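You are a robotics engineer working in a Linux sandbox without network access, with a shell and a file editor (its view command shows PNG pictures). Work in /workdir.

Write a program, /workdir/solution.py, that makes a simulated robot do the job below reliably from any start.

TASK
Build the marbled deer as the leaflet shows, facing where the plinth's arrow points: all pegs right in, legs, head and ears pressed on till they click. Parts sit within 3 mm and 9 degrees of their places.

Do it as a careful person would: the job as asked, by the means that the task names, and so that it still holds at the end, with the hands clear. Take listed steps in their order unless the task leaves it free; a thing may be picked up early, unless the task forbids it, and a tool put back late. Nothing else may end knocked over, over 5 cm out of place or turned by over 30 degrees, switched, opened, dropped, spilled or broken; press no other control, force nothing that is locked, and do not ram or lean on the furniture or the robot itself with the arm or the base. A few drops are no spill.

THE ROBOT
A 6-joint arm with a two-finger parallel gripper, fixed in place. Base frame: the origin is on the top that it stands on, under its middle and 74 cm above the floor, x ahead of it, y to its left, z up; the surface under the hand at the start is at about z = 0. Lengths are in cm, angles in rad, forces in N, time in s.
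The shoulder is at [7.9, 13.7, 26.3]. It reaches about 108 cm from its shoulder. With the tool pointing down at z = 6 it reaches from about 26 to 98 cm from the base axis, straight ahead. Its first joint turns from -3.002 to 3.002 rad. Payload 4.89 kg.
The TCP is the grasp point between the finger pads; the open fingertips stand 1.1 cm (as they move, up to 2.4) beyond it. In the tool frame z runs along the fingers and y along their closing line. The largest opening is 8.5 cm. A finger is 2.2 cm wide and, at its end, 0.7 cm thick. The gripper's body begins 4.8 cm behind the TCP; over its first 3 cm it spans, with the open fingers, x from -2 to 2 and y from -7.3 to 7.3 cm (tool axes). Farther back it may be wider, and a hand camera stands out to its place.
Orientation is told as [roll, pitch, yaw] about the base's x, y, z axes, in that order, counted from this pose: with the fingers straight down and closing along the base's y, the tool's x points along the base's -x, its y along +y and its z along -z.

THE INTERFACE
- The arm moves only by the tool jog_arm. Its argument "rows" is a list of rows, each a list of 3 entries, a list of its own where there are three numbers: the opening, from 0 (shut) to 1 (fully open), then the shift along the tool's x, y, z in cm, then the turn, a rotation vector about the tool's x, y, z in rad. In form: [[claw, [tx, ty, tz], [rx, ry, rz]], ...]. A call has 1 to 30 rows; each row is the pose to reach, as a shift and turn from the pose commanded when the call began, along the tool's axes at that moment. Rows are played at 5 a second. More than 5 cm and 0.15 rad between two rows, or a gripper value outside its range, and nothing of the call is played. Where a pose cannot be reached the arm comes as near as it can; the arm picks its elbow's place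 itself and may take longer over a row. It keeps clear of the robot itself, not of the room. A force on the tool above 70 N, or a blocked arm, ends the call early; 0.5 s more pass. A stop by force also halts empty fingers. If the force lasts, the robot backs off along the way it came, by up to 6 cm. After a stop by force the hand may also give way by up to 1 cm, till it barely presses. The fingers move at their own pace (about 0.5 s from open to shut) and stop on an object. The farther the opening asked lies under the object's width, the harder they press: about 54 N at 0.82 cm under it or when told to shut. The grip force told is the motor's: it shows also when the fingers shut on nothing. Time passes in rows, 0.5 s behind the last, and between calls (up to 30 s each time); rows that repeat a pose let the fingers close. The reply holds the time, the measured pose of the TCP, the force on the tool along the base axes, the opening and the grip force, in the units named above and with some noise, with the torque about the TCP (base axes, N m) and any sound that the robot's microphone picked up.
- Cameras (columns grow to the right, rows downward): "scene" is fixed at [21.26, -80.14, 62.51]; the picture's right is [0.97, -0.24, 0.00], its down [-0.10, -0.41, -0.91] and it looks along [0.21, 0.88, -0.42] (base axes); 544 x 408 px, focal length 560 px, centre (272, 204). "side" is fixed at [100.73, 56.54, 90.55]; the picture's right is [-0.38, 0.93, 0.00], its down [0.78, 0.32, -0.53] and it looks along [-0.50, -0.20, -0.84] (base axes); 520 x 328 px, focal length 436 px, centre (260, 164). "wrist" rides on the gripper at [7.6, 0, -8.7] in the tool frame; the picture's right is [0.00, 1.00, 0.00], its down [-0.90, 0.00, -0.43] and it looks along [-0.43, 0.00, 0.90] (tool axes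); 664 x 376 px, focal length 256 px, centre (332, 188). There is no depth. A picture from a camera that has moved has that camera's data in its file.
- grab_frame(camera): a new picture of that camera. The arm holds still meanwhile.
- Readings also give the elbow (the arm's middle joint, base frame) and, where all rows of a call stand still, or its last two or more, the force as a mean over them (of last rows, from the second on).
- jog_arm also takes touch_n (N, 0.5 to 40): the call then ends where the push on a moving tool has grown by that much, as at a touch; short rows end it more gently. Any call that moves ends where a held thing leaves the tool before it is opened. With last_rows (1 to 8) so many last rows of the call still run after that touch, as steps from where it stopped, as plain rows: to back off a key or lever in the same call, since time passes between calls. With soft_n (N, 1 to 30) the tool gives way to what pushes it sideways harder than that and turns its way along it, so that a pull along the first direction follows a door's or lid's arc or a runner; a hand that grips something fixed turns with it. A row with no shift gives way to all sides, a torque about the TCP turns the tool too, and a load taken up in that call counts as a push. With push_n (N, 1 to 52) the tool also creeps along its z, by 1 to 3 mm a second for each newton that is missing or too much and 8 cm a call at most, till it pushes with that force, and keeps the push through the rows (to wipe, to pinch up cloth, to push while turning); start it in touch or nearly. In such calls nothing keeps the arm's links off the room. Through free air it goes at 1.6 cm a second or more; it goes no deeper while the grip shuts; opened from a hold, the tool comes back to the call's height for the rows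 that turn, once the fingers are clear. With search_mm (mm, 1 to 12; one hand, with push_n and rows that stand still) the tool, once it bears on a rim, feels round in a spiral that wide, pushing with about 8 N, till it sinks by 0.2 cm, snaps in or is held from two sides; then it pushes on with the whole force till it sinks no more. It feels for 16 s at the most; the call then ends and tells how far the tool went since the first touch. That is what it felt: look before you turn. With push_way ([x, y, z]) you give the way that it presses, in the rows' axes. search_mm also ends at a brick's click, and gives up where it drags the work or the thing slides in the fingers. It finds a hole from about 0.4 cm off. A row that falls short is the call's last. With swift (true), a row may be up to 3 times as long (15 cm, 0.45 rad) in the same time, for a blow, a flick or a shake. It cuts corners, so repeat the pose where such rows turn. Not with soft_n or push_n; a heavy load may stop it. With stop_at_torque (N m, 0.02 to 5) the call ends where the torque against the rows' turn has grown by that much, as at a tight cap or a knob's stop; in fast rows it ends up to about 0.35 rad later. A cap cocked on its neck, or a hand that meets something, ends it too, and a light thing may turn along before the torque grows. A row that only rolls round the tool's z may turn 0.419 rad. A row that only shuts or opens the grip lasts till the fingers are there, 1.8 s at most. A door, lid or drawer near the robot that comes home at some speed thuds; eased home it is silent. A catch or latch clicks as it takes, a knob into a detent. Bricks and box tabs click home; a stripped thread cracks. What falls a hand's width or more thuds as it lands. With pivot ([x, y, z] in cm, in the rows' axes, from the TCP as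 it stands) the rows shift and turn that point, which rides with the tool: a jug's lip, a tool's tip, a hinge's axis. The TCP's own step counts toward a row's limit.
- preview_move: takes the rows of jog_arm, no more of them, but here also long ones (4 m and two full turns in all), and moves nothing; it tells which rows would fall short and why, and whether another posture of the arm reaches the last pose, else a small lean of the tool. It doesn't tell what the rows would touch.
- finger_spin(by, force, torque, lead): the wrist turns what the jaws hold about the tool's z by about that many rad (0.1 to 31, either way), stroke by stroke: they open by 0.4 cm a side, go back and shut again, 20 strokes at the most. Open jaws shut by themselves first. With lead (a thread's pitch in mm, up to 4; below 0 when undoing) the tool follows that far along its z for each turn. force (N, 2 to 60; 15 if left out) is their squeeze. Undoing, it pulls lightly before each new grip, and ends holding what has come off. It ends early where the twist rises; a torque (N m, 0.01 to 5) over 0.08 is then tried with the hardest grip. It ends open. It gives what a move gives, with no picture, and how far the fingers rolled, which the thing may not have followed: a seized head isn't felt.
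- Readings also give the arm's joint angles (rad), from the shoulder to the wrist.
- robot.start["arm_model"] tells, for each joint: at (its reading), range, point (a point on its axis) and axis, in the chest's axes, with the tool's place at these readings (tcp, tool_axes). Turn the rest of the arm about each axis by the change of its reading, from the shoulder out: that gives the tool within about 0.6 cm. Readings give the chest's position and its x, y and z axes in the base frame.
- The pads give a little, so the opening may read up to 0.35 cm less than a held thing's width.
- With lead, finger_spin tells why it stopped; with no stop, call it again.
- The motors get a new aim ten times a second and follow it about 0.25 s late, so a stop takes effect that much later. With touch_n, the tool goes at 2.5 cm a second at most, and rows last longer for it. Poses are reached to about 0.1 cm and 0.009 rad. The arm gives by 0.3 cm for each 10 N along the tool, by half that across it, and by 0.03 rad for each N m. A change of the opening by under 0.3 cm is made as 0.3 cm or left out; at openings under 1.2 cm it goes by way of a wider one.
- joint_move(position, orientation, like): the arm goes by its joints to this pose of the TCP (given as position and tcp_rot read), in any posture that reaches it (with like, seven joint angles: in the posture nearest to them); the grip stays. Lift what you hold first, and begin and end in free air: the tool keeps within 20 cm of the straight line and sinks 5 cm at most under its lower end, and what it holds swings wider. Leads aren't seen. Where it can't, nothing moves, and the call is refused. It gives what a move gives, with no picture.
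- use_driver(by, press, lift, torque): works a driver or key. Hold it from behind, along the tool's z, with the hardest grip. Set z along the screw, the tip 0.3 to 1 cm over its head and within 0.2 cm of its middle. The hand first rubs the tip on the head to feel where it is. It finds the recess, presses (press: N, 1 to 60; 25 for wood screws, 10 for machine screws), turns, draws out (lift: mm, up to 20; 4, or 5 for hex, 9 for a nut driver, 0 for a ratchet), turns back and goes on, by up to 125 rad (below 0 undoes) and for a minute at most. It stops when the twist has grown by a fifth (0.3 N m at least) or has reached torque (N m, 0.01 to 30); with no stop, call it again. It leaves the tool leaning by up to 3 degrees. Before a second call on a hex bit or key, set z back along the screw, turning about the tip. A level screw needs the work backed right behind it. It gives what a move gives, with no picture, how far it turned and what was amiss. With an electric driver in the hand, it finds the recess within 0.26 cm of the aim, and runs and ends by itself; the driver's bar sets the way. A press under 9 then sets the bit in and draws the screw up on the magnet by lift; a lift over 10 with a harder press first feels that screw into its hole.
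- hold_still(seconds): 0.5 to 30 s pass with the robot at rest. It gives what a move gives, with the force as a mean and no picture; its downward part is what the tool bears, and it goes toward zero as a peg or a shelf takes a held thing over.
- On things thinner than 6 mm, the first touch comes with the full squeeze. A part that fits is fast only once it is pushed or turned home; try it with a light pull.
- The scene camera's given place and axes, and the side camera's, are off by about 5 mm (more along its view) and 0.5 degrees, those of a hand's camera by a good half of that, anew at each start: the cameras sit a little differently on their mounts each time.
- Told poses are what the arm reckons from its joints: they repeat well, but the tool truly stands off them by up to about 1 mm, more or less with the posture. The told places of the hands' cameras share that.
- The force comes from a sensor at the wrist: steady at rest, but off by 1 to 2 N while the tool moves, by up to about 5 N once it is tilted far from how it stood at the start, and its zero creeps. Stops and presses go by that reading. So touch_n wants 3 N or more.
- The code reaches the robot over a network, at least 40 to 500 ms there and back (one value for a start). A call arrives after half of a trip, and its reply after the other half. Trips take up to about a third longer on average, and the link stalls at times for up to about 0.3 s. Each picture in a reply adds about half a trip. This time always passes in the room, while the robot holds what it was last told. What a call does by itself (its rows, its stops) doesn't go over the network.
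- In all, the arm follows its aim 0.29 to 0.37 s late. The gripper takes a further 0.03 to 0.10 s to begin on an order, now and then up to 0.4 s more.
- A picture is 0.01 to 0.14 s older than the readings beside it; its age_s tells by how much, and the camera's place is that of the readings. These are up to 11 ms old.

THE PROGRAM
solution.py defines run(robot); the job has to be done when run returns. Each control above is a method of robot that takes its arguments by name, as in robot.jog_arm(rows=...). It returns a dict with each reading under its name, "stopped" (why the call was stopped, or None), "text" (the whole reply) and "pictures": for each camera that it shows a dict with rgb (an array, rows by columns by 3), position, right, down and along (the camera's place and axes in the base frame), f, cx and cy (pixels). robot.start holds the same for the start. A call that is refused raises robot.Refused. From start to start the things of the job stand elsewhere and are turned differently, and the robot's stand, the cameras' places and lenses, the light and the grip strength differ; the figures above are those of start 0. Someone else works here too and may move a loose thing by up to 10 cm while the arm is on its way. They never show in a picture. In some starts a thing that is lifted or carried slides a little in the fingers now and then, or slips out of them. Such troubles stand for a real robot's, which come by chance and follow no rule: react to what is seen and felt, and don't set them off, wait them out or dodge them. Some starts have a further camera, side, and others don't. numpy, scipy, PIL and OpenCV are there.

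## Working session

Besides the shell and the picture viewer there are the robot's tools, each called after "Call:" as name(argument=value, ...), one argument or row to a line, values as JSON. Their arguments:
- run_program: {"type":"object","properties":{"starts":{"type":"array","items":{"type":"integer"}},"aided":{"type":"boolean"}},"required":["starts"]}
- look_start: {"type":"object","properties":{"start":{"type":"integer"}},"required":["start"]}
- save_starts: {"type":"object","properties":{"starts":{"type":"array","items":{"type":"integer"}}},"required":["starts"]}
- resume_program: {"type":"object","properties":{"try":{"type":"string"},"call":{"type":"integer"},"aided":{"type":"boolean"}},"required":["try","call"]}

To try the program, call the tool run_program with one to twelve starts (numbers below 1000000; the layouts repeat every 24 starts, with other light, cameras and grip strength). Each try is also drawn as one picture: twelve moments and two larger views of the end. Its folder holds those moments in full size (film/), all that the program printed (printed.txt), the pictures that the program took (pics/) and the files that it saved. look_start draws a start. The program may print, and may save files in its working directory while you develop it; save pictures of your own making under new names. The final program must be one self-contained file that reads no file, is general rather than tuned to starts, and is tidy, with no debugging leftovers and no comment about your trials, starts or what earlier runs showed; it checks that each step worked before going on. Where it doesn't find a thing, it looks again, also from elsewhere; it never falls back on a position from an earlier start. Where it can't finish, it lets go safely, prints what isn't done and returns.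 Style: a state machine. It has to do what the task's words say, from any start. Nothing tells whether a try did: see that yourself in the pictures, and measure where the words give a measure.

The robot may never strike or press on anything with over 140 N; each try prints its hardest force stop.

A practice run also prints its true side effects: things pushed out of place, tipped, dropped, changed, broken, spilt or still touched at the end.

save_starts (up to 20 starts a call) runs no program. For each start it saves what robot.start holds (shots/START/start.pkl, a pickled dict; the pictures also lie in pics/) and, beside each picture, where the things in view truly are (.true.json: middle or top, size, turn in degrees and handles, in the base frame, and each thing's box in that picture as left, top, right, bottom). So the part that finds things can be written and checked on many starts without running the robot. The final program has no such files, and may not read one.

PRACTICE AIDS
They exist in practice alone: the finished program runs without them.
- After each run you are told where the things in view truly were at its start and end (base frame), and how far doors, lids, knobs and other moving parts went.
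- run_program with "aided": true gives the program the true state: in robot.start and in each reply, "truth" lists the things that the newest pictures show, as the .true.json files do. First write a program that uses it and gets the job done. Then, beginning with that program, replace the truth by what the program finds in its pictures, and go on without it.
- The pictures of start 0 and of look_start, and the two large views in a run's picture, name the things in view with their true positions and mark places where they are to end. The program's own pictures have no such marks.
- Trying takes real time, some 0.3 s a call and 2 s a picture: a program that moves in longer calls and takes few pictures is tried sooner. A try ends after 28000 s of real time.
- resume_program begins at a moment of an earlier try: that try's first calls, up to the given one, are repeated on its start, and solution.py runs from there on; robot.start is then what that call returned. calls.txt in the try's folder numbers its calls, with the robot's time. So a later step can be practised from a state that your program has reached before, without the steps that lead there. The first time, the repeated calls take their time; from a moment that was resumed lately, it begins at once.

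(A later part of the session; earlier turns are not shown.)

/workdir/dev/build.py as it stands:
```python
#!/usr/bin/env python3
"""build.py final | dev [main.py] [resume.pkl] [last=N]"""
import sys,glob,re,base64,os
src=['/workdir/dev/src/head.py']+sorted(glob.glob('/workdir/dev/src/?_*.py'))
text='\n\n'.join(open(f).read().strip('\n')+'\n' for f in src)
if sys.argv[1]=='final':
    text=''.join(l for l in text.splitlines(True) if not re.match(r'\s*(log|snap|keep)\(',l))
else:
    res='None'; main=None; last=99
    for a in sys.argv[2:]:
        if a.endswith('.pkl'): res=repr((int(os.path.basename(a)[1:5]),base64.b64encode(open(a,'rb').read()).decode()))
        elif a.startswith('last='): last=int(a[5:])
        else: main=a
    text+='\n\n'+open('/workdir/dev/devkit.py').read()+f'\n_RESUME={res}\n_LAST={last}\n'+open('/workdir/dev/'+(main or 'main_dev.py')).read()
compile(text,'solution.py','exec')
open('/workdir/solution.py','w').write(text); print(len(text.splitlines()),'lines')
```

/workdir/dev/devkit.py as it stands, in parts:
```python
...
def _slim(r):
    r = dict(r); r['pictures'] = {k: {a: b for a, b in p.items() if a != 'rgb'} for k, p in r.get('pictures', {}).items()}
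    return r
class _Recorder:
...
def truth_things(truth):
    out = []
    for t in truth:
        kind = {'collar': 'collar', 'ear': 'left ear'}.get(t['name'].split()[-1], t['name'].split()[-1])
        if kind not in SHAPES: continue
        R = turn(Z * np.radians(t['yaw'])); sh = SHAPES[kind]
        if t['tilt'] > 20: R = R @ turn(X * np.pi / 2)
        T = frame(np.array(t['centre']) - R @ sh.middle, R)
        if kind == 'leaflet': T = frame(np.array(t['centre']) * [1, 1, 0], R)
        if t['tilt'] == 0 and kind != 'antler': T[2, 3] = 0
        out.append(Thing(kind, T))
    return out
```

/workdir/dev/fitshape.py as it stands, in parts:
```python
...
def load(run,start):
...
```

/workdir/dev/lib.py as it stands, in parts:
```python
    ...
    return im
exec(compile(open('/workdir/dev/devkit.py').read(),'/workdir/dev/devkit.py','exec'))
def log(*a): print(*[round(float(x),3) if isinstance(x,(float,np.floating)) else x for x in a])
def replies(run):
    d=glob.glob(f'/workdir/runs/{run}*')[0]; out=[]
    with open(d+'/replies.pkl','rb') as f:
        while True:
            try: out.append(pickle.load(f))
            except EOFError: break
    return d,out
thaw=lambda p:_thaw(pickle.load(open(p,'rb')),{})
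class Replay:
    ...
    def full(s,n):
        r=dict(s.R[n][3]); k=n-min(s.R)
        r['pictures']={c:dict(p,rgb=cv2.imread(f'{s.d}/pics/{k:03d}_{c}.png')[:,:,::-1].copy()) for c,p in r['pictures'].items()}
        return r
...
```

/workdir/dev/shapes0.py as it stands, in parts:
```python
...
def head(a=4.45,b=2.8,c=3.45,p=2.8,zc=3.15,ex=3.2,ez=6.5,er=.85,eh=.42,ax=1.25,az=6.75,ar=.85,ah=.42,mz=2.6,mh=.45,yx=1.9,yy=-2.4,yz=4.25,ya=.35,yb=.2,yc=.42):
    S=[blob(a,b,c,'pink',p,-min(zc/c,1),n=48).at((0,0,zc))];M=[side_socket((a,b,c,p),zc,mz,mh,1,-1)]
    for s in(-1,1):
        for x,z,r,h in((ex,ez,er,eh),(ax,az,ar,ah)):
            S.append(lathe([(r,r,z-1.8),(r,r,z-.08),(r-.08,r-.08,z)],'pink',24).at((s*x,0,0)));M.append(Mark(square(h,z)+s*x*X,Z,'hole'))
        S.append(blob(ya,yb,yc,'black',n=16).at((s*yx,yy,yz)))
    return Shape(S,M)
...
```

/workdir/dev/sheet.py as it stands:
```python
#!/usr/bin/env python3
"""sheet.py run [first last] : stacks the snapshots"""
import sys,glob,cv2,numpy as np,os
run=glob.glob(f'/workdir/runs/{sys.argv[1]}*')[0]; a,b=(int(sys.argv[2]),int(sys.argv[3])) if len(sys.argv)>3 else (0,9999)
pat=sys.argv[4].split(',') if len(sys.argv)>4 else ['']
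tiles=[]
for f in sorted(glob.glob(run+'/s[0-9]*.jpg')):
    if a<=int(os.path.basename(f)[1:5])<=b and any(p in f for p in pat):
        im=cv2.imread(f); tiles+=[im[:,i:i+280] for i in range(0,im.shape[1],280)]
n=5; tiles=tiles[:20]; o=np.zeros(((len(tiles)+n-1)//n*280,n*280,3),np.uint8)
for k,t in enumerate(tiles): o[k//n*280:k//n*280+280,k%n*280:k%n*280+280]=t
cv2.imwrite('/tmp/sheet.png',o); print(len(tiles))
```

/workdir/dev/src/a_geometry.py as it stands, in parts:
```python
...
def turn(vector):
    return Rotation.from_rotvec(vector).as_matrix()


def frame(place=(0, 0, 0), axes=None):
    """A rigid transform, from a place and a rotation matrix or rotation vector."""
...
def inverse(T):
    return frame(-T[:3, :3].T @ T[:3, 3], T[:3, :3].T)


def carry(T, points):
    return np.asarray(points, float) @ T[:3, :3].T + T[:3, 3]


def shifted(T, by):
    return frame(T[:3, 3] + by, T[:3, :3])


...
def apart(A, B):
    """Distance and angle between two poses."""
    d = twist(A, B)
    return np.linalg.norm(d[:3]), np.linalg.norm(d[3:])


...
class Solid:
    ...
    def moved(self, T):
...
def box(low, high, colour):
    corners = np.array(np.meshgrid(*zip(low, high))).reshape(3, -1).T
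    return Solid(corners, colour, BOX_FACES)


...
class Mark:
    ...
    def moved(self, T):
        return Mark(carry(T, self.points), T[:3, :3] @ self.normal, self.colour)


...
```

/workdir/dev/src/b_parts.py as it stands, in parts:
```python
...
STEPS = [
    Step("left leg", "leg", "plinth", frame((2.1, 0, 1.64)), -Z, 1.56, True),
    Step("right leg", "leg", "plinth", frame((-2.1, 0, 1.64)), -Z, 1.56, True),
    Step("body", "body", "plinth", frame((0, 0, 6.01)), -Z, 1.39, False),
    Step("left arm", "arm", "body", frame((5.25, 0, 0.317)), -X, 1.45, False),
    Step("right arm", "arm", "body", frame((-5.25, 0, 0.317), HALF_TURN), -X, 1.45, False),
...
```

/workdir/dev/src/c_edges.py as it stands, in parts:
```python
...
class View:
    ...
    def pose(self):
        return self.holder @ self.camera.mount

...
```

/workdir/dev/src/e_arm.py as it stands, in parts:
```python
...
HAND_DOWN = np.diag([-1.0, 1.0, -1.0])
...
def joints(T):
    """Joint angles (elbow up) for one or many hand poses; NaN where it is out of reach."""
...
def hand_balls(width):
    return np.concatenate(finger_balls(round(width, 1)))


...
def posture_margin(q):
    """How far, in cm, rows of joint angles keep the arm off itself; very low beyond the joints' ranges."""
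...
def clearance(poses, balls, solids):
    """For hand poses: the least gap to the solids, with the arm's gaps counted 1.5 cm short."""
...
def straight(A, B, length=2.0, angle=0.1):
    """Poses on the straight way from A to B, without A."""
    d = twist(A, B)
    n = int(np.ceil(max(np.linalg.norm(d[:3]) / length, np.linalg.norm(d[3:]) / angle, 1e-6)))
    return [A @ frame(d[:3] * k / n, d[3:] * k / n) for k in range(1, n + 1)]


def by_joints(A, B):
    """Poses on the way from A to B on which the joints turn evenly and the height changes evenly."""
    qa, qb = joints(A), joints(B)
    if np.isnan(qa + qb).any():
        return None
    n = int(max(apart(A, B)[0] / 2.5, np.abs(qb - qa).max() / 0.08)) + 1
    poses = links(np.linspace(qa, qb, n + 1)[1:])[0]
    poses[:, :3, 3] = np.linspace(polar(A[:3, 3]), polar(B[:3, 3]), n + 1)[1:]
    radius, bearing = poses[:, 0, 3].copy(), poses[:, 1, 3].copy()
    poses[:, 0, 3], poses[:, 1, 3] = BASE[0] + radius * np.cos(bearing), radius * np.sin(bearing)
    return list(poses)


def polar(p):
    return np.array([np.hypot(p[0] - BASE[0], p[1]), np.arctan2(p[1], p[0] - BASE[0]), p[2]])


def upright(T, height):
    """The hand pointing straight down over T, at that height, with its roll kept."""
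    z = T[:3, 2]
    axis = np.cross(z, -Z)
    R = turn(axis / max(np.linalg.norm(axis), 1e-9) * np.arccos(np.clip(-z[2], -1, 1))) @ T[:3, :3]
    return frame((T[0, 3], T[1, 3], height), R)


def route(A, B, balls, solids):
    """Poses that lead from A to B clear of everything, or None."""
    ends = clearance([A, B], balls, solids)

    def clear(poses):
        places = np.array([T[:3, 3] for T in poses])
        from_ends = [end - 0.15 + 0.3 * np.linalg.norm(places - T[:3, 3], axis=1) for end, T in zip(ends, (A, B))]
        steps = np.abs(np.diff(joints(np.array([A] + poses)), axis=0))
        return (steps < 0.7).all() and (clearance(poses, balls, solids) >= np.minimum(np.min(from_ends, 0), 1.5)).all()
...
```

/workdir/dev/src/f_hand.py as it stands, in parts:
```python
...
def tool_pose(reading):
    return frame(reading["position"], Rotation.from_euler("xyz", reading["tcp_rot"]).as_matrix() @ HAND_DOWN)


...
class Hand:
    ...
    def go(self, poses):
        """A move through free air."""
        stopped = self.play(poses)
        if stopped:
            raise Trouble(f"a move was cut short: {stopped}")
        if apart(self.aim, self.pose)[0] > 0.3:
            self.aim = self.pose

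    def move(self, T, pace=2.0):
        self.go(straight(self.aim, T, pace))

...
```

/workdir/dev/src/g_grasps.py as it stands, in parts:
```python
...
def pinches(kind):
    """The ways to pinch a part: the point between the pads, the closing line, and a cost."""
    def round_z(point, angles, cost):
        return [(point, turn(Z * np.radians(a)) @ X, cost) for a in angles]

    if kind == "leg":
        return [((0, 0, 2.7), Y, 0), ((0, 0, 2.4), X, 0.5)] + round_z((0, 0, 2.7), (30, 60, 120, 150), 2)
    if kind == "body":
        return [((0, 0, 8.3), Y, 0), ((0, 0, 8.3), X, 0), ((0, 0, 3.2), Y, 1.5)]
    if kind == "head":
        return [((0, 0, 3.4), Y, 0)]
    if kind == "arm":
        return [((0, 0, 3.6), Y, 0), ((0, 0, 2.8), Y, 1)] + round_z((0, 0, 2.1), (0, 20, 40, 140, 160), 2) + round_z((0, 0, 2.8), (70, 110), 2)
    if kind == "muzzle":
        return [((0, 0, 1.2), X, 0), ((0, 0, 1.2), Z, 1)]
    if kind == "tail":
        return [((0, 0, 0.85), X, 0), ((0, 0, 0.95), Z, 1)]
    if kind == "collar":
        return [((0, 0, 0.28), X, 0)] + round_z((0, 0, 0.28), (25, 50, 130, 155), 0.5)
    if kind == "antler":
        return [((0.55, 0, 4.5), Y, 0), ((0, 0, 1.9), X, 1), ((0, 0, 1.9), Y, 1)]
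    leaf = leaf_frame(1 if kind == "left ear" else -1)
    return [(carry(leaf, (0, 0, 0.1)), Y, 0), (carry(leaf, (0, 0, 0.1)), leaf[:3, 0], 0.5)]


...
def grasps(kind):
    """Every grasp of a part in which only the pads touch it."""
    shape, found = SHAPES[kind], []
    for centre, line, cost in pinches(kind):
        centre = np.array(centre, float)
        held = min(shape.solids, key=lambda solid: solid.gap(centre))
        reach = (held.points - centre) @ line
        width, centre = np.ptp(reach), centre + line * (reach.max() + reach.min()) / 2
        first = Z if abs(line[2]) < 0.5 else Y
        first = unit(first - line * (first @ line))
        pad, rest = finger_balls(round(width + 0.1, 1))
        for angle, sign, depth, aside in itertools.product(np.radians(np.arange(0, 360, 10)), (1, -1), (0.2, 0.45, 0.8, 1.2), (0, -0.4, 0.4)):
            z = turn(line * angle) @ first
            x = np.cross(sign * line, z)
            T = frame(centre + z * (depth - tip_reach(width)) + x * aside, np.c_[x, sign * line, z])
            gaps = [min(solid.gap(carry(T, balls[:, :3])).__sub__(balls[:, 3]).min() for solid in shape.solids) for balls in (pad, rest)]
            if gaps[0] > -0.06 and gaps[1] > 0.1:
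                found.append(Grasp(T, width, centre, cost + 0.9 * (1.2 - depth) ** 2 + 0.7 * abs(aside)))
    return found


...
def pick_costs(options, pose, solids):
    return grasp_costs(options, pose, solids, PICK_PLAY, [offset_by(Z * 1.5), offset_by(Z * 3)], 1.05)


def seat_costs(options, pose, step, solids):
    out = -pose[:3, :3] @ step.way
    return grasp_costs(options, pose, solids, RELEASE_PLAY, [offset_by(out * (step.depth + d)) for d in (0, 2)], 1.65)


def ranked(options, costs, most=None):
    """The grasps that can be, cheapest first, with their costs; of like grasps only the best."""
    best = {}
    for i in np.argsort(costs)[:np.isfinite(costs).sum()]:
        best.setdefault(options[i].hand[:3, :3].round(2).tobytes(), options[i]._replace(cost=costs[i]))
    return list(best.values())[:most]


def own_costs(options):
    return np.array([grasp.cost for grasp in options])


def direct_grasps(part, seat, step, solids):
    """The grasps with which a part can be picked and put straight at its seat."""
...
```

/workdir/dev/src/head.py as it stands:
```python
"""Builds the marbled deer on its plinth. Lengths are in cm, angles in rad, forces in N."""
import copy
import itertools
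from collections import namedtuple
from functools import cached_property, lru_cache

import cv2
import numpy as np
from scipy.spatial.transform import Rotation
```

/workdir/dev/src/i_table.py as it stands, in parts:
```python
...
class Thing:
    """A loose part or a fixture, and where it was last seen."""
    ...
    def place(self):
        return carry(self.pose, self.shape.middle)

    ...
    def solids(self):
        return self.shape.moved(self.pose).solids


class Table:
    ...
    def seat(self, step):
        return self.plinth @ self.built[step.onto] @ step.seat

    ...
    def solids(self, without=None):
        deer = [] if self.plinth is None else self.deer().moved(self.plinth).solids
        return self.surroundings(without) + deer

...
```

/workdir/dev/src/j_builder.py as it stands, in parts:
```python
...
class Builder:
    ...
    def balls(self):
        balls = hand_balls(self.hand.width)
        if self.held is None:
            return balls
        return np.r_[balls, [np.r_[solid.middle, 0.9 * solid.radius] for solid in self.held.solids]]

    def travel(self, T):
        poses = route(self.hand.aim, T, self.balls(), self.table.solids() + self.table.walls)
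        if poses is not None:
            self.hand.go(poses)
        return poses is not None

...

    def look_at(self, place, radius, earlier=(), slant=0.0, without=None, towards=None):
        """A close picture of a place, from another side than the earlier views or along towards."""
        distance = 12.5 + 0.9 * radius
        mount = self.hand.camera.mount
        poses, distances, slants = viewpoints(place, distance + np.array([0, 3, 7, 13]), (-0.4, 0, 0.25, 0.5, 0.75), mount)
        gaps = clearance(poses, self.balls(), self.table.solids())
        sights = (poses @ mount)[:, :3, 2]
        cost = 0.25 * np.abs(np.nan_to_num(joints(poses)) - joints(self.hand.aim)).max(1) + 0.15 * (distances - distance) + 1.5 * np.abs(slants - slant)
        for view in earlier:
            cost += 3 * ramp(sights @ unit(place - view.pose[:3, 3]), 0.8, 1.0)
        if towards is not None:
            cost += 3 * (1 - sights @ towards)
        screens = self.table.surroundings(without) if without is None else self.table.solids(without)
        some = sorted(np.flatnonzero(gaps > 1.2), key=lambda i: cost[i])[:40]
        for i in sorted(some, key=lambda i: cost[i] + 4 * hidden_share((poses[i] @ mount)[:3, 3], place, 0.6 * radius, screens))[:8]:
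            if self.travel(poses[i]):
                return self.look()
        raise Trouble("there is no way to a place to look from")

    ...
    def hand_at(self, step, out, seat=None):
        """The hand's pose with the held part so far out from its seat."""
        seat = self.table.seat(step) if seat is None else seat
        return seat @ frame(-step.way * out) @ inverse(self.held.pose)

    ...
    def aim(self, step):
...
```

```bash
cd /workdir; ls runs runs/012_start14/pics | head -40; grep -E '\[3(0[89]|1[0-9]|3[0-3])\]' runs/013_start1/calls.log | cut -c1-230; python3 dev/sheet.py 013 300 400
```

```text
runs:
002_start1
004_start4
005_start4
006_start4
007_start14
008_start4
009_start4
010_start4
011_start4
012_start1
012_start14
013_start1

runs/012_start14/pics:
000_scene.json
000_scene.png
000_side.json
000_side.png
000_wrist.json
000_wrist.png
002_wrist.json
002_wrist.png
004_wrist.json
004_wrist.png
007_wrist.json
007_wrist.png
011_wrist.json
011_wrist.png
014_wrist.json
014_wrist.png
018_wrist.json
018_wrist.png
021_wrist.json
021_wrist.png
024_wrist.json
024_wrist.png
026_wrist.json
026_wrist.png
037_wrist.json
[308] t=560.8 jog_arm 1  p=[22.44, 62.5, 19.51] F=[-1.7, -0.2, -1.1] M=[0.05, -0.28, -0.02] w=5.63 g=45.6  
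[309] t=562.1 jog_arm 3  p=[22.44, 62.5, 19.48] F=[-1.55, -0.07, -1.06] M=[0.02, -0.24, -0.01] w=5.63 g=45.5  
[310] t=565.0 jog_arm 28 {'touch_n': 4} p=[22.47, 62.48, 18.88] F=[-1.0, -0.2, 0.8] M=[0.01, -0.24, -0.01] w=5.63 g=45.7 stopped in row 11: the force on the tool changed by as much  
[311] t=566.3 jog_arm 3  p=[22.48, 62.48, 18.89] F=[-0.92, -0.19, 0.71] M=[0.0, -0.2, -0.01] w=5.63 g=45.9  
[312] t=568.2 jog_arm 21 {'touch_n': 6} p=[22.48, 62.48, 18.84] F=[-0.8, -0.1, 1.5] M=[-0.05, -0.16, -0.01] w=5.63 g=45.7 stopped in row 6: the force on the tool changed by as much a 
[313] t=569.6 jog_arm 3  p=[22.48, 62.48, 18.85] F=[-1.11, -0.09, 1.46] M=[-0.06, -0.19, 0.0] w=5.63 g=45.2  
[314] t=571.9 jog_arm 21 {'touch_n': 8} p=[22.46, 62.47, 18.77] F=[-1.4, 0.1, 2.2] M=[-0.12, -0.19, -0.01] w=5.63 g=45.1 stopped in row 9: the force on the tool changed by as much a 
[315] t=573.3 jog_arm 3  p=[22.44, 62.51, 18.79] F=[-1.02, -1.29, 2.83] M=[-0.16, -0.21, -0.01] w=5.63 g=45.2  
[316] t=576.6 jog_arm 13 {'push_n': 20, 'push_way': [-0.01, 0.0, 1.0]} p=[22.49, 62.55, 18.13] F=[-2.11, -4.94, 15.83] M=[-0.46, -0.05, 0.0] w=5.63 g=45.8  
[317] t=580.0 jog_arm 13 {'push_n': 30, 'push_way': [-0.01, -0.0, 1.0]} p=[22.5, 62.54, 17.64] F=[-2.81, -6.9, 27.08] M=[-0.19, 0.0, 0.01] w=5.68 g=45.4  ['heard: snap']
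[319] t=583.6 jog_arm 6  p=[22.48, 62.53, 17.63] F=[-0.74, 0.15, 0.06] M=[-0.01, -0.11, -0.01] w=6.64 g=0.0  
[330] t=605.0 jog_arm 17  p=[-4.77, 94.59, 5.66] F=[-1.4, -0.3, 0.4] M=[0.06, -0.24, -0.08] w=8.53 g=0.1  
[332] t=609.4 jog_arm 17  p=[-6.27, 93.98, 5.49] F=[-1.4, 2.1, 0.6] M=[-0.28, -0.25, -0.21] w=8.53 g=0.1  ['the forearm leant on something, up to 14 N']
16
```

View /tmp/sheet.png

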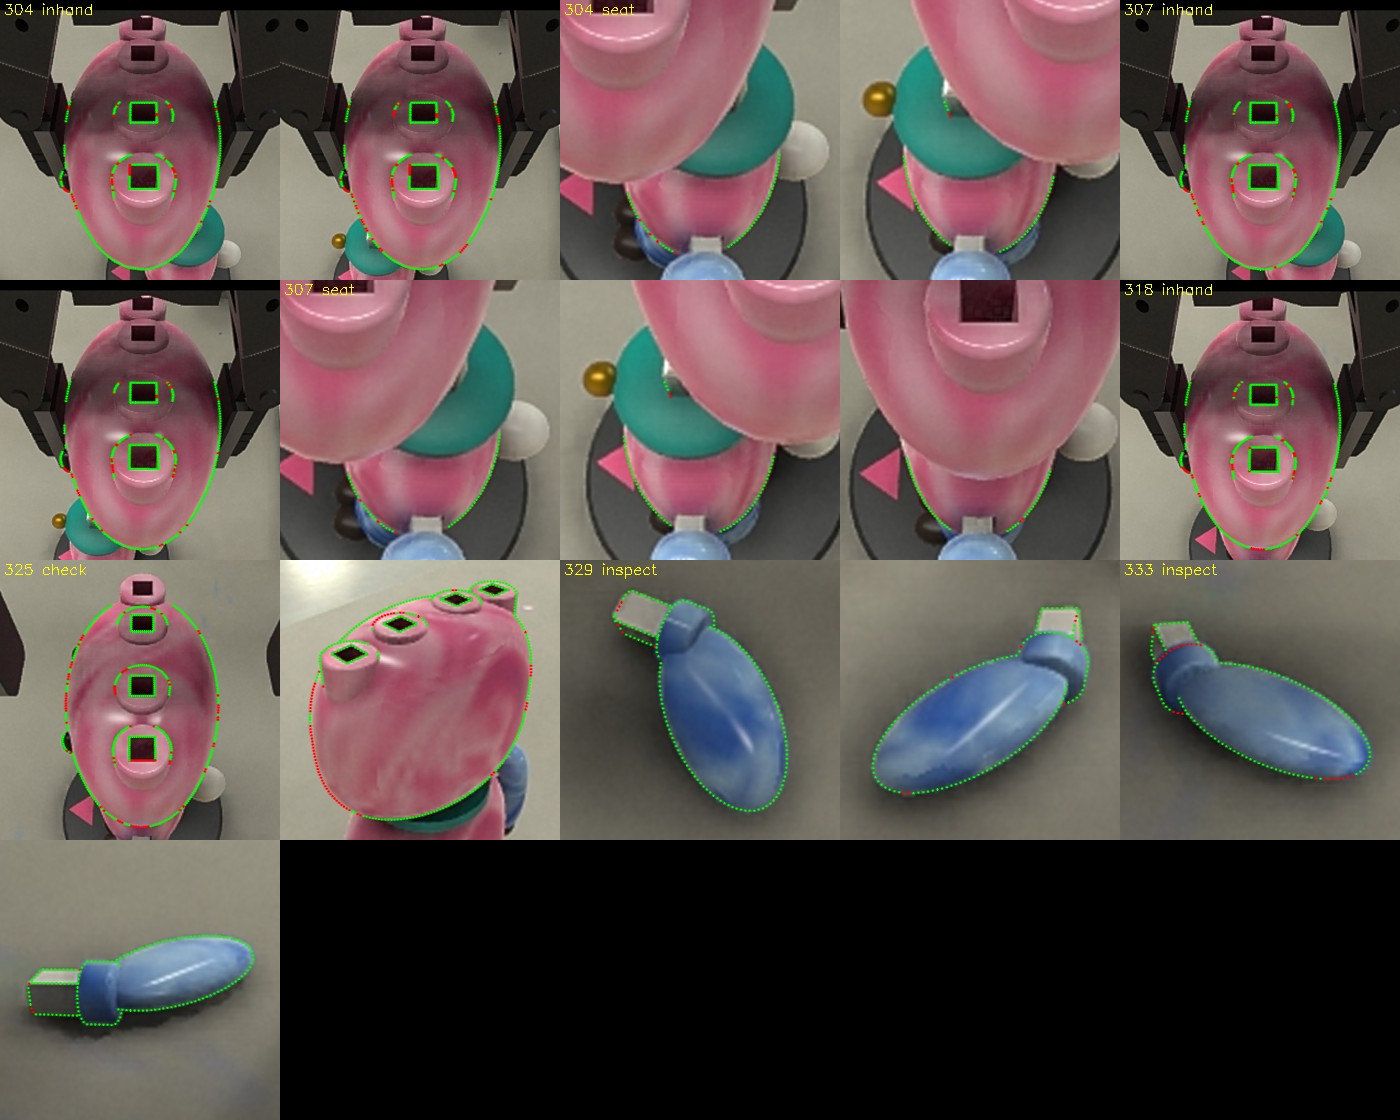

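```bash
cd /workdir/dev; python3 - <<'E'
p='devkit.py'; s=open(p).read()
s=s.replace("""r['pictures'] = {k: {a: b for a, b in p.items() if a != 'rgb'} for k, p in r.get('pictures', {}).items()}""","""r['pictures'] = {k: dict(p, rgb=cv2.imencode('.png', np.asarray(p['rgb']))[1]) for k, p in r.get('pictures', {}).items()}""")
open(p,'w').write(s)
p='lib.py'; s=open(p).read()
s=s.replace("""rgb=cv2.imread(f'{s.d}/pics/{k:03d}_{c}.png')[:,:,::-1].copy())""","rgb=cv2.imdecode(p['rgb'],1))")
open(p,'w').write(s)
E
cat > t.py <<'E'
from lib import *
b=thaw('/workdir/runs/013_start1/k0325_left_ear.pkl'); tb=b.table; st=STEPS[8]
part=[p for p in tb.parts if 'ear' in p.kind and p.place[1]>90][0]; part.pose=part.pose@frame([0.11,0.061,-0.059],[-0.091,0.005,-0.207])
o=grasps('left ear'); S=tb.solids(part)
print(part.pose)
for T in (part.pose,shifted(part.pose,[45,-45,0])):
    c=pick_costs(o,T,S); print('pick',np.isfinite(c).sum())
    for g in ranked(o,c+own_costs(o),12): print('  ',g.hand[:3,1],g.hand[:3,2],g.hand[:3,0],g.cost)
c=seat_costs(o,tb.seat(st),st,S); print('seat',np.isfinite(c).sum())
print(len(direct_grasps(Thing('left ear',shifted(part.pose,[45,-45,0])),tb.seat(st),st,S)))
b=thaw('/workdir/runs/012_start14/k0091_body.pkl'); tb=b.table; st=STEPS[2]
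d,R=replies('012_start14'); A=tool_pose(R[-1][3]); part=[p for p in tb.parts if p.kind=='body'][0]; tb.parts.remove(part)
b.held=Thing('body',inverse(A)@shifted(part.pose,3*Z)); b.hand.reading=R[-1][3]
B=b.hand_at(st,st.depth+2); S=tb.solids()
print(joints(A),joints(B),clearance([A,B],b.balls(),S),clearance([A,B],hand_balls(1.2),S),posture_margin(joints(np.array([A,B]))))
for h in (5,10,20,30):
    P=by_joints(shifted(A,Z*h),shifted(B,Z*(h-5)))
    print(h,P and clearance(P,b.balls(),S).round(1))
print(clearance(straight(shifted(B,Z*10),B),b.balls(),S),clearance(straight(A,shifted(A,Z*10)),b.balls(),S))
E
python3 t.py
```

```text
[[ 0.921  0.162  0.354 -6.075]
 [ 0.331  0.155 -0.931 95.883]
 [-0.205  0.975  0.09   0.569]
 [ 0.     0.     0.     1.   ]]
pick 0
pick 0
seat 418
0
[-0.828 -0.243  2.722  2.442  1.738 -1.355] [-0.678  0.261  1.994  2.253  1.401  1.554] [2.083 1.32 ] [2.398 4.   ] [2.473 8.269]
5 [-2.3 -1.5 -0.8 -0.1  0.6  1.3  1.9  2.1  1.9  1.6  1.4  1.2  1.1  1.1  1.1  1.2  1.3  1.6  1.9  2.2  2.7  3.2  3.8  4.   4.   3.7  3.2  2.7  2.2  1.7  1.5  1.3  1.1  1.   1.   1.1  1.3]
10 [-5.4 -4.7 -4.  -3.2 -2.6 -1.9 -1.2 -0.6  0.   0.7  1.3  1.9  2.4  3.   3.6  4.   4.   4.   4.   4.   4.   4.   4.   4.   4.   4.   4.   4.   4.   4.   4.   4.   4.   4.   4.   4.   4. ]
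20 [-7.9 -7.3 -6.7 -6.1 -5.4 -4.8 -4.2 -3.7 -3.1 -2.5 -1.9 -1.3 -0.8 -0.2  0.3  0.9  1.4  1.9  2.5  3.   3.5  4.   4.   4.   4.   4.   4.   4.   4.   4.   4.   4.   4.   4.   4.   4.   4. ]
30 [-7.8 -7.3 -6.7 -6.2 -5.7 -5.1 -4.6 -4.1 -3.5 -3.  -2.5 -2.  -1.5 -1.  -0.4  0.1  0.6  1.1  1.6  2.1  2.5  3.   3.5  4.   4.   4.   4.   4.   4.   4.   4.   4.   4.   4.   4.   4.   4. ]
[4.    4.    4.    3.166 1.32 ] [-0.118 -2.168 -3.816 -5.127 -6.159]
```

```bash
cd /workdir/dev; cat >> lib.py <<'E'
import json
def shot_truth(s):
    tr={}
    for f in glob.glob(f'/workdir/shots/{s}/pics/*.true.json'):
        for t in json.load(open(f))['things']: tr[t['name']+str(t['centre'])]=t
    return list(tr.values())
E
cat > t.py <<'E'
from lib import *
im=np.full((700,1000,3),255,np.uint8)
for s in range(24):
    tr=shot_truth(s); d=pickle.load(open(f'/workdir/shots/{s}/start.pkl','rb'))
    L=[t for t in tr if t['name']=='leaflet']; P=[t for t in tr if 'plinth' in t['name']][0]; B=[t for t in tr if 'block' in t['name']]
    if not L: print(s,len(tr),'no leaflet'); continue
    L=L[0]; T=inverse(frame(np.array(L['centre'])*[1,1,0],Z*np.radians(L['yaw'])))
    print(s,len(tr),list(d['pictures']),'Lyaw',L['yaw'],'Byaw',B and B[0]['yaw'],'base',carry(T,[6,0,0])[:2].round(),'plinth',carry(T,P['centre'])[:2].round(),'hand',carry(T,d['position']).round(),'yaw',d['tcp_rot'][2],'far',round(max(np.linalg.norm(np.subtract(t['centre'],P['centre'])) for t in tr if 'deer' in t['name'] or 'bell' in t['name'])))
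    for t in tr:
        p=carry(T,t['centre']); cv2.circle(im,(int(500+p[0]*7),int(150-p[1]*7)),4,{'plinth':(0,0,0),'ear':(255,0,0),'arm':(255,200,0),'leg':(200,100,100),'block':(0,150,200)}.get(t['name'].split()[-1],(150,0,255)),-1)
    p=carry(T,[6,0,0]); cv2.circle(im,(int(500+p[0]*7),int(150-p[1]*7)),8,(0,150,0),2)
cv2.imwrite('/tmp/a.png',im)
E
python3 t.py
```

```text
0 14 no leaflet
1 14 no leaflet
2 16 ['scene', 'wrist', 'side'] Lyaw 93.0 Byaw 61.0 base [-48. -26.] plinth [  7. -28.] hand [ -1. -19.  26.] yaw -0.001 far 42
3 14 no leaflet
4 16 ['scene', 'wrist', 'side'] Lyaw 83.0 Byaw 81.0 base [-45. -24.] plinth [ 12. -29.] hand [13. -7. 28.] yaw 0.0 far 45
5 14 no leaflet
6 16 ['scene', 'wrist', 'side'] Lyaw 52.0 Byaw 28.0 base [-49. -21.] plinth [ -0. -30.] hand [ -1. -18.  28.] yaw 0.002 far 40
7 14 no leaflet
8 16 ['scene', 'wrist', 'side'] Lyaw 51.0 Byaw 52.0 base [-55. -18.] plinth [ -0. -30.] hand [-10. -20.  26.] yaw 0.0 far 39
9 14 no leaflet
10 14 no leaflet
11 15 ['scene', 'wrist', 'side'] Lyaw 45.0 Byaw [] base [-53. -27.] plinth [  3. -32.] hand [-29.   4.  29.] yaw 0.0 far 45
12 15 ['scene', 'wrist', 'side'] Lyaw 44.0 Byaw [] base [-62. -27.] plinth [-10. -23.] hand [-21.   6.  32.] yaw 0.0 far 42
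13 15 ['scene', 'wrist', 'side'] Lyaw 49.0 Byaw [] base [-53. -23.] plinth [  5. -26.] hand [ -3. -21.  34.] yaw 0.0 far 39
14 16 ['scene', 'wrist', 'side'] Lyaw 0.0 Byaw -4.0 base [-56. -12.] plinth [ -5. -30.] hand [ -2. -30.  25.] yaw 0.002 far 36
15 16 ['scene', 'wrist', 'side'] Lyaw 100.0 Byaw 88.0 base [-62.  -9.] plinth [ -9. -31.] hand [ -6. -16.  35.] yaw 0.0 far 38
16 15 ['scene', 'wrist', 'side'] Lyaw -38.0 Byaw [] base [-43. -19.] plinth [  5. -29.] hand [ -1. -14.  32.] yaw 0.002 far 43
17 15 ['scene', 'wrist', 'side'] Lyaw -36.0 Byaw [] base [-53. -11.] plinth [  0. -30.] hand [-13. -29.  35.] yaw 0.0 far 39
18 14 no leaflet
19 15 ['scene', 'wrist', 'side'] Lyaw 0.0 Byaw [] base [-48. -23.] plinth [  6. -26.] hand [-15.  -5.  30.] yaw 0.0 far 36
20 15 ['scene', 'wrist', 'side'] Lyaw 94.0 Byaw [] base [-66. -11.] plinth [ -6. -28.] hand [-10.   4.  35.] yaw -0.002 far 37
21 15 ['scene', 'wrist', 'side'] Lyaw 90.0 Byaw [] base [-60. -11.] plinth [  2. -19.] hand [-10. -31.  30.] yaw -0.002 far 32
22 15 ['scene', 'wrist', 'side'] Lyaw -45.0 Byaw [] base [-46. -51.] plinth [ -5. -26.] hand [-28.  -6.  31.] yaw 0.0 far 46
23 14 no leaflet
```

View /tmp/a.png

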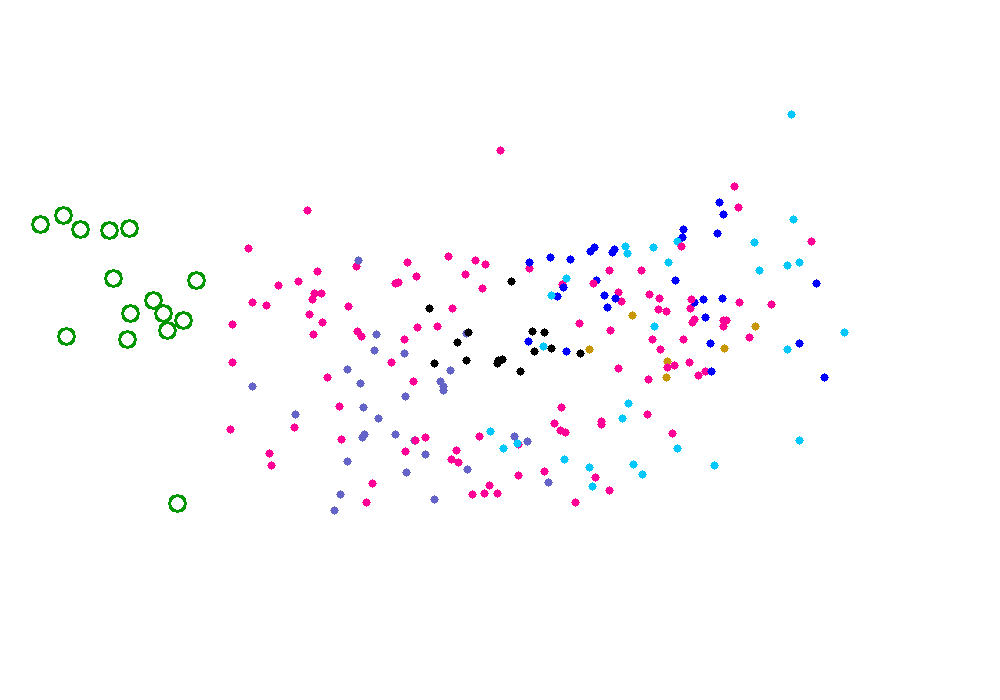

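```bash
cd /workdir/dev; python3 - <<'E'
p='src/e_arm.py'; s=open(p).read()
a=s.index('def route(')
s=s[:a]+'''def detours(T, count, chance):
    """Poses near T that a way may lead through: some above it, and some at random."""
    radius, bearing, height = polar(T[:3, 3])
    inward = np.array([np.cos(bearing), np.sin(bearing), 0]) * (np.clip(radius, 45, 70) - radius)
    poses = [T @ frame(-Z * back) for back in (3, 7)] + [shifted(T, Z * up) for up in (2, 5, 9, 14, 20, 28)]
    poses += [shifted(upright(T, height + up), inward * share) for up in (5, 12, 22, 34) for share in (0.4, 1)]
    for _ in range(count):
        shift = chance.uniform([-1, -1, -0.2], [1, 1, 1.6]) * chance.choice([6, 12, 22])
        start = T if chance.random() < 0.5 else upright(T, height)
        poses.append(frame(T[:3, 3] + shift, turn(chance.normal(0, 1, 3) * [0.15, 0.15, 0.7]) @ start[:3, :3]))
    return poses


def route(A, B, balls, solids, floor=0.0):
    """Poses that lead from A to B clear of everything and, away from the ends, above floor; or None."""
    end_gaps, ends = clearance([A, B], balls, solids), np.array([A[:3, 3], B[:3, 3]])

    def free(poses):
        places = np.array(poses)[:, None, :3, 3]
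        needed = np.minimum((end_gaps - 0.2 + 0.25 * np.linalg.norm(places - ends, axis=2)).min(1), 2.0)
        lowest = np.minimum((ends[:, 2] - 4 + np.linalg.norm((places - ends)[..., :2], axis=2)).min(1), floor)
        return (places[:, 0, 2] >= lowest) & (clearance(poses, balls, solids) >= needed)

    def leg(P, Q):
        distance, angle = apart(P, Q)
        poses = straight(P, Q) if angle < 0.6 and distance < 15 else by_joints(P, Q)
        smooth = (np.abs(np.diff(joints(np.array([P] + poses)), axis=0)) < 0.5).all()
        return poses if smooth and free(poses).all() else None

    if end_gaps.min() < -50:
        return None
    chance = np.random.default_rng(0)
    for count in (0, 25):
        nodes = detours(A, count, chance) + detours(B, count, chance)
        nodes = np.array([A, B] + list(itertools.compress(nodes, free(nodes))))
        q, places = joints(nodes), nodes[:, :3, 3]
        lengths = 2 + np.linalg.norm(places[:, None] - places, axis=2) + 8 * np.linalg.norm(q[:, None] - q, axis=2)
        legs = {}
        while len(legs) < 350:
            before = dijkstra(lengths, indices=1, return_predecessors=True)[1]
            if before[0] < 0:
                break
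            poses, here = [], 0
            while here != 1:
                key = here, before[here]
                if key not in legs:
                    legs[key] = leg(nodes[here], nodes[before[here]])
                if legs[key] is None:
                    lengths[key] = lengths[key[::-1]] = 0
                    break
                poses, here = poses + legs[key], before[here]
            else:
                return poses
    return None
'''
s=s.replace('''    if np.isnan(qa + qb).any():
        return None
''','')
open(p,'w').write(s)
p='src/head.py'; s=open(p).read()
s=s.replace("from scipy.spatial","from scipy.sparse.csgraph import dijkstra\nfrom scipy.spatial")
open(p,'w').write(s)
p='src/j_builder.py'; s=open(p).read()
s=s.replace("self.table.solids() + self.table.walls)","self.table.solids(), 12.5 if self.held is None else 0.0)")
s=s.replace("""without=None, towards=None):""","""without=None, towards=None, distance=None):""").replace("distance = 12.5 + 0.9 * radius","distance = distance or 12.5 + 0.9 * radius")
open(p,'w').write(s)
p='src/g_grasps.py'; s=open(p).read()
s=s.replace("""return [(carry(leaf, (0, 0, 0.1)), Y, 0), (carry(leaf, (0, 0, 0.1)), leaf[:3, 0], 0.5)]""","""across = [leaf[:3, :3] @ turn(Z * roll) @ X for roll in (0, -0.17, 0.17)]
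    return [(carry(leaf, (0, 0, 0.1)), line, cost) for line, cost in zip([Y] + across, (0, 0.3, 0.5, 0.5))]""")
s=s.replace("(0, -0.4, 0.4)):","(0, -0.35, 0.35, -0.65, 0.65)):").replace("0.7 * abs(aside)","2.2 * aside ** 2")
open(p,'w').write(s)
E
cat > t.py <<'E'
from lib import *
b=thaw('/workdir/runs/013_start1/k0325_left_ear.pkl'); tb=b.table; st=STEPS[8]
part=[p for p in tb.parts if 'ear' in p.kind and p.place[1]>90][0]; part.pose=part.pose@frame([0.11,0.061,-0.059],[-0.091,0.005,-0.207])
o=grasps('left ear'); S=tb.solids(part)
for T in (part.pose,shifted(part.pose,[45,-45,0])):
    c=pick_costs(o,T,S); print('pick',np.isfinite(c).sum())
    for g in ranked(o,c+own_costs(o),40)[::4]: print('  ',g.hand[:3,1],g.hand[:3,2],g.hand[:3,0],g.cost)
    for g in direct_grasps(Thing('left ear',T),tb.seat(st),st,S)[:3]: print(' D',g.hand[:3,1],g.hand[:3,2],g.hand[:3,0],g.cost)
b=thaw('/workdir/runs/012_start14/k0091_body.pkl'); tb=b.table; st=STEPS[2]
d,R=replies('012_start14'); A=tool_pose(R[-1][3]); part=[p for p in tb.parts if p.kind=='body'][0]; tb.parts.remove(part)
b.held=Thing('body',inverse(A)@shifted(part.pose,3*Z)); b.hand.reading=R[-1][3]
B=b.hand_at(st,st.depth+2); S=tb.solids()
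t=time.time(); r=route(A,B,b.balls(),S); print(time.time()-t, r and np.array(r)[::3,:3,3])
E
python3 t.py
cat > main_collect.py <<'E'
def run(robot):
    b = Builder(_Recorder(robot)); hand = b.hand; seen = {}
    def note(r):
        for t in r.get('truth', []): seen[t['name'] + str(np.round(t['centre']))] = t
        return r
    note(robot.start)
    hand.move(frame((*hand.aim[:2, 3], 45), hand.aim[:3, :3]))
    for cam in robot.start['pictures']: note(hand.robot.grab_frame(camera=cam))
    P = [t for t in seen.values() if 'plinth' in t['name']][0]['centre']
    bearing = polar(P)[1]
    for k, yaw in enumerate((-2.1, 0, 2.1)):
        T = frame((P[0], P[1], 45), turn(Z * (bearing - 0.22 + yaw)) @ HAND_DOWN)
        hand.go(by_joints(hand.aim, T)); note(hand.robot.grab_frame(camera='wrist'))
    for cam in robot.start['pictures']:
        if cam != 'wrist': note(hand.robot.grab_frame(camera=cam))
    for t in truth_things(seen.values()):
        if t.kind == 'plinth': b.table.plinth = t.pose
        elif t.kind in ('block', 'leaflet'): b.table.fixtures.append(t)
        else: b.table.parts.append(t)
        if t.kind == 'leaflet': L = t.pose; b.table.walls = [box((-80, 17, 0), (80, 40, 150), 'white').moved(t.pose)]
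    for x, y in ((-22, -40), (-22, -18), (5, -18), (32, -14), (30, -38), (5, -42)):
        try: b.look_at(carry(L, (x, y, 0)), 3, slant=-0.4, distance=35)
        except Trouble as e: log(x, y, e)
    _pickle.dump(list(seen.values()), open('truth.pkl', 'wb'))
E
python3 build.py dev main_collect.py
```

```text
pick 4
   [ 0.734  0.169 -0.657] [-0.11  -0.926 -0.361] [-0.67   0.337 -0.662] 3.702161714007741
 D [ 0.734  0.169 -0.657] [-0.11  -0.926 -0.361] [-0.67   0.337 -0.662] 7.144530647329007
 D [-0.734 -0.169  0.657] [-0.11  -0.926 -0.361] [ 0.67  -0.337  0.662] 7.144530647329015
pick 39
   [-0.734 -0.169  0.657] [ 0.126 -0.986 -0.113] [0.667 0.    0.745] 2.0786273479946034
   [ 0.734  0.169 -0.657] [ 0.008 -0.971 -0.241] [-0.679  0.171 -0.714] 2.5075756092417425
   [ 0.734  0.169 -0.657] [-0.11  -0.926 -0.361] [-0.67   0.337 -0.662] 2.874211125148055
   [-0.734 -0.169  0.657] [-0.224 -0.854 -0.47 ] [ 0.641 -0.493  0.589] 3.2579829496568706
   [ 0.734  0.169 -0.657] [-0.43  -0.634 -0.643] [-0.525  0.755 -0.393] 3.9874943226927106
 D [-0.734 -0.169  0.657] [-0.332 -0.755 -0.565] [ 0.592 -0.634  0.498] 4.7197180183152
 D [ 0.734  0.169 -0.657] [-0.332 -0.755 -0.565] [-0.592  0.634 -0.498] 4.7197180183152
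 D [ 0.734  0.169 -0.657] [-0.43  -0.634 -0.643] [-0.525  0.755 -0.393] 4.895511202633232
0.16397905349731445 [[ 29.332 -11.529  13.558]
 [ 31.918 -14.286  16.91 ]
 [ 34.274 -16.3    19.191]
 [ 36.183 -16.793  19.329]
 [ 38.114 -17.23   19.466]
 [ 40.065 -17.613  19.603]
 [ 42.035 -17.94   19.74 ]
 [ 44.022 -18.21   19.878]
 [ 46.025 -18.424  20.015]
 [ 48.044 -18.581  20.152]
 [ 50.076 -18.68   20.289]
 [ 52.12  -18.722  20.427]
 [ 54.176 -18.705  20.564]
 [ 56.241 -18.63   20.701]]
1694 lines
```

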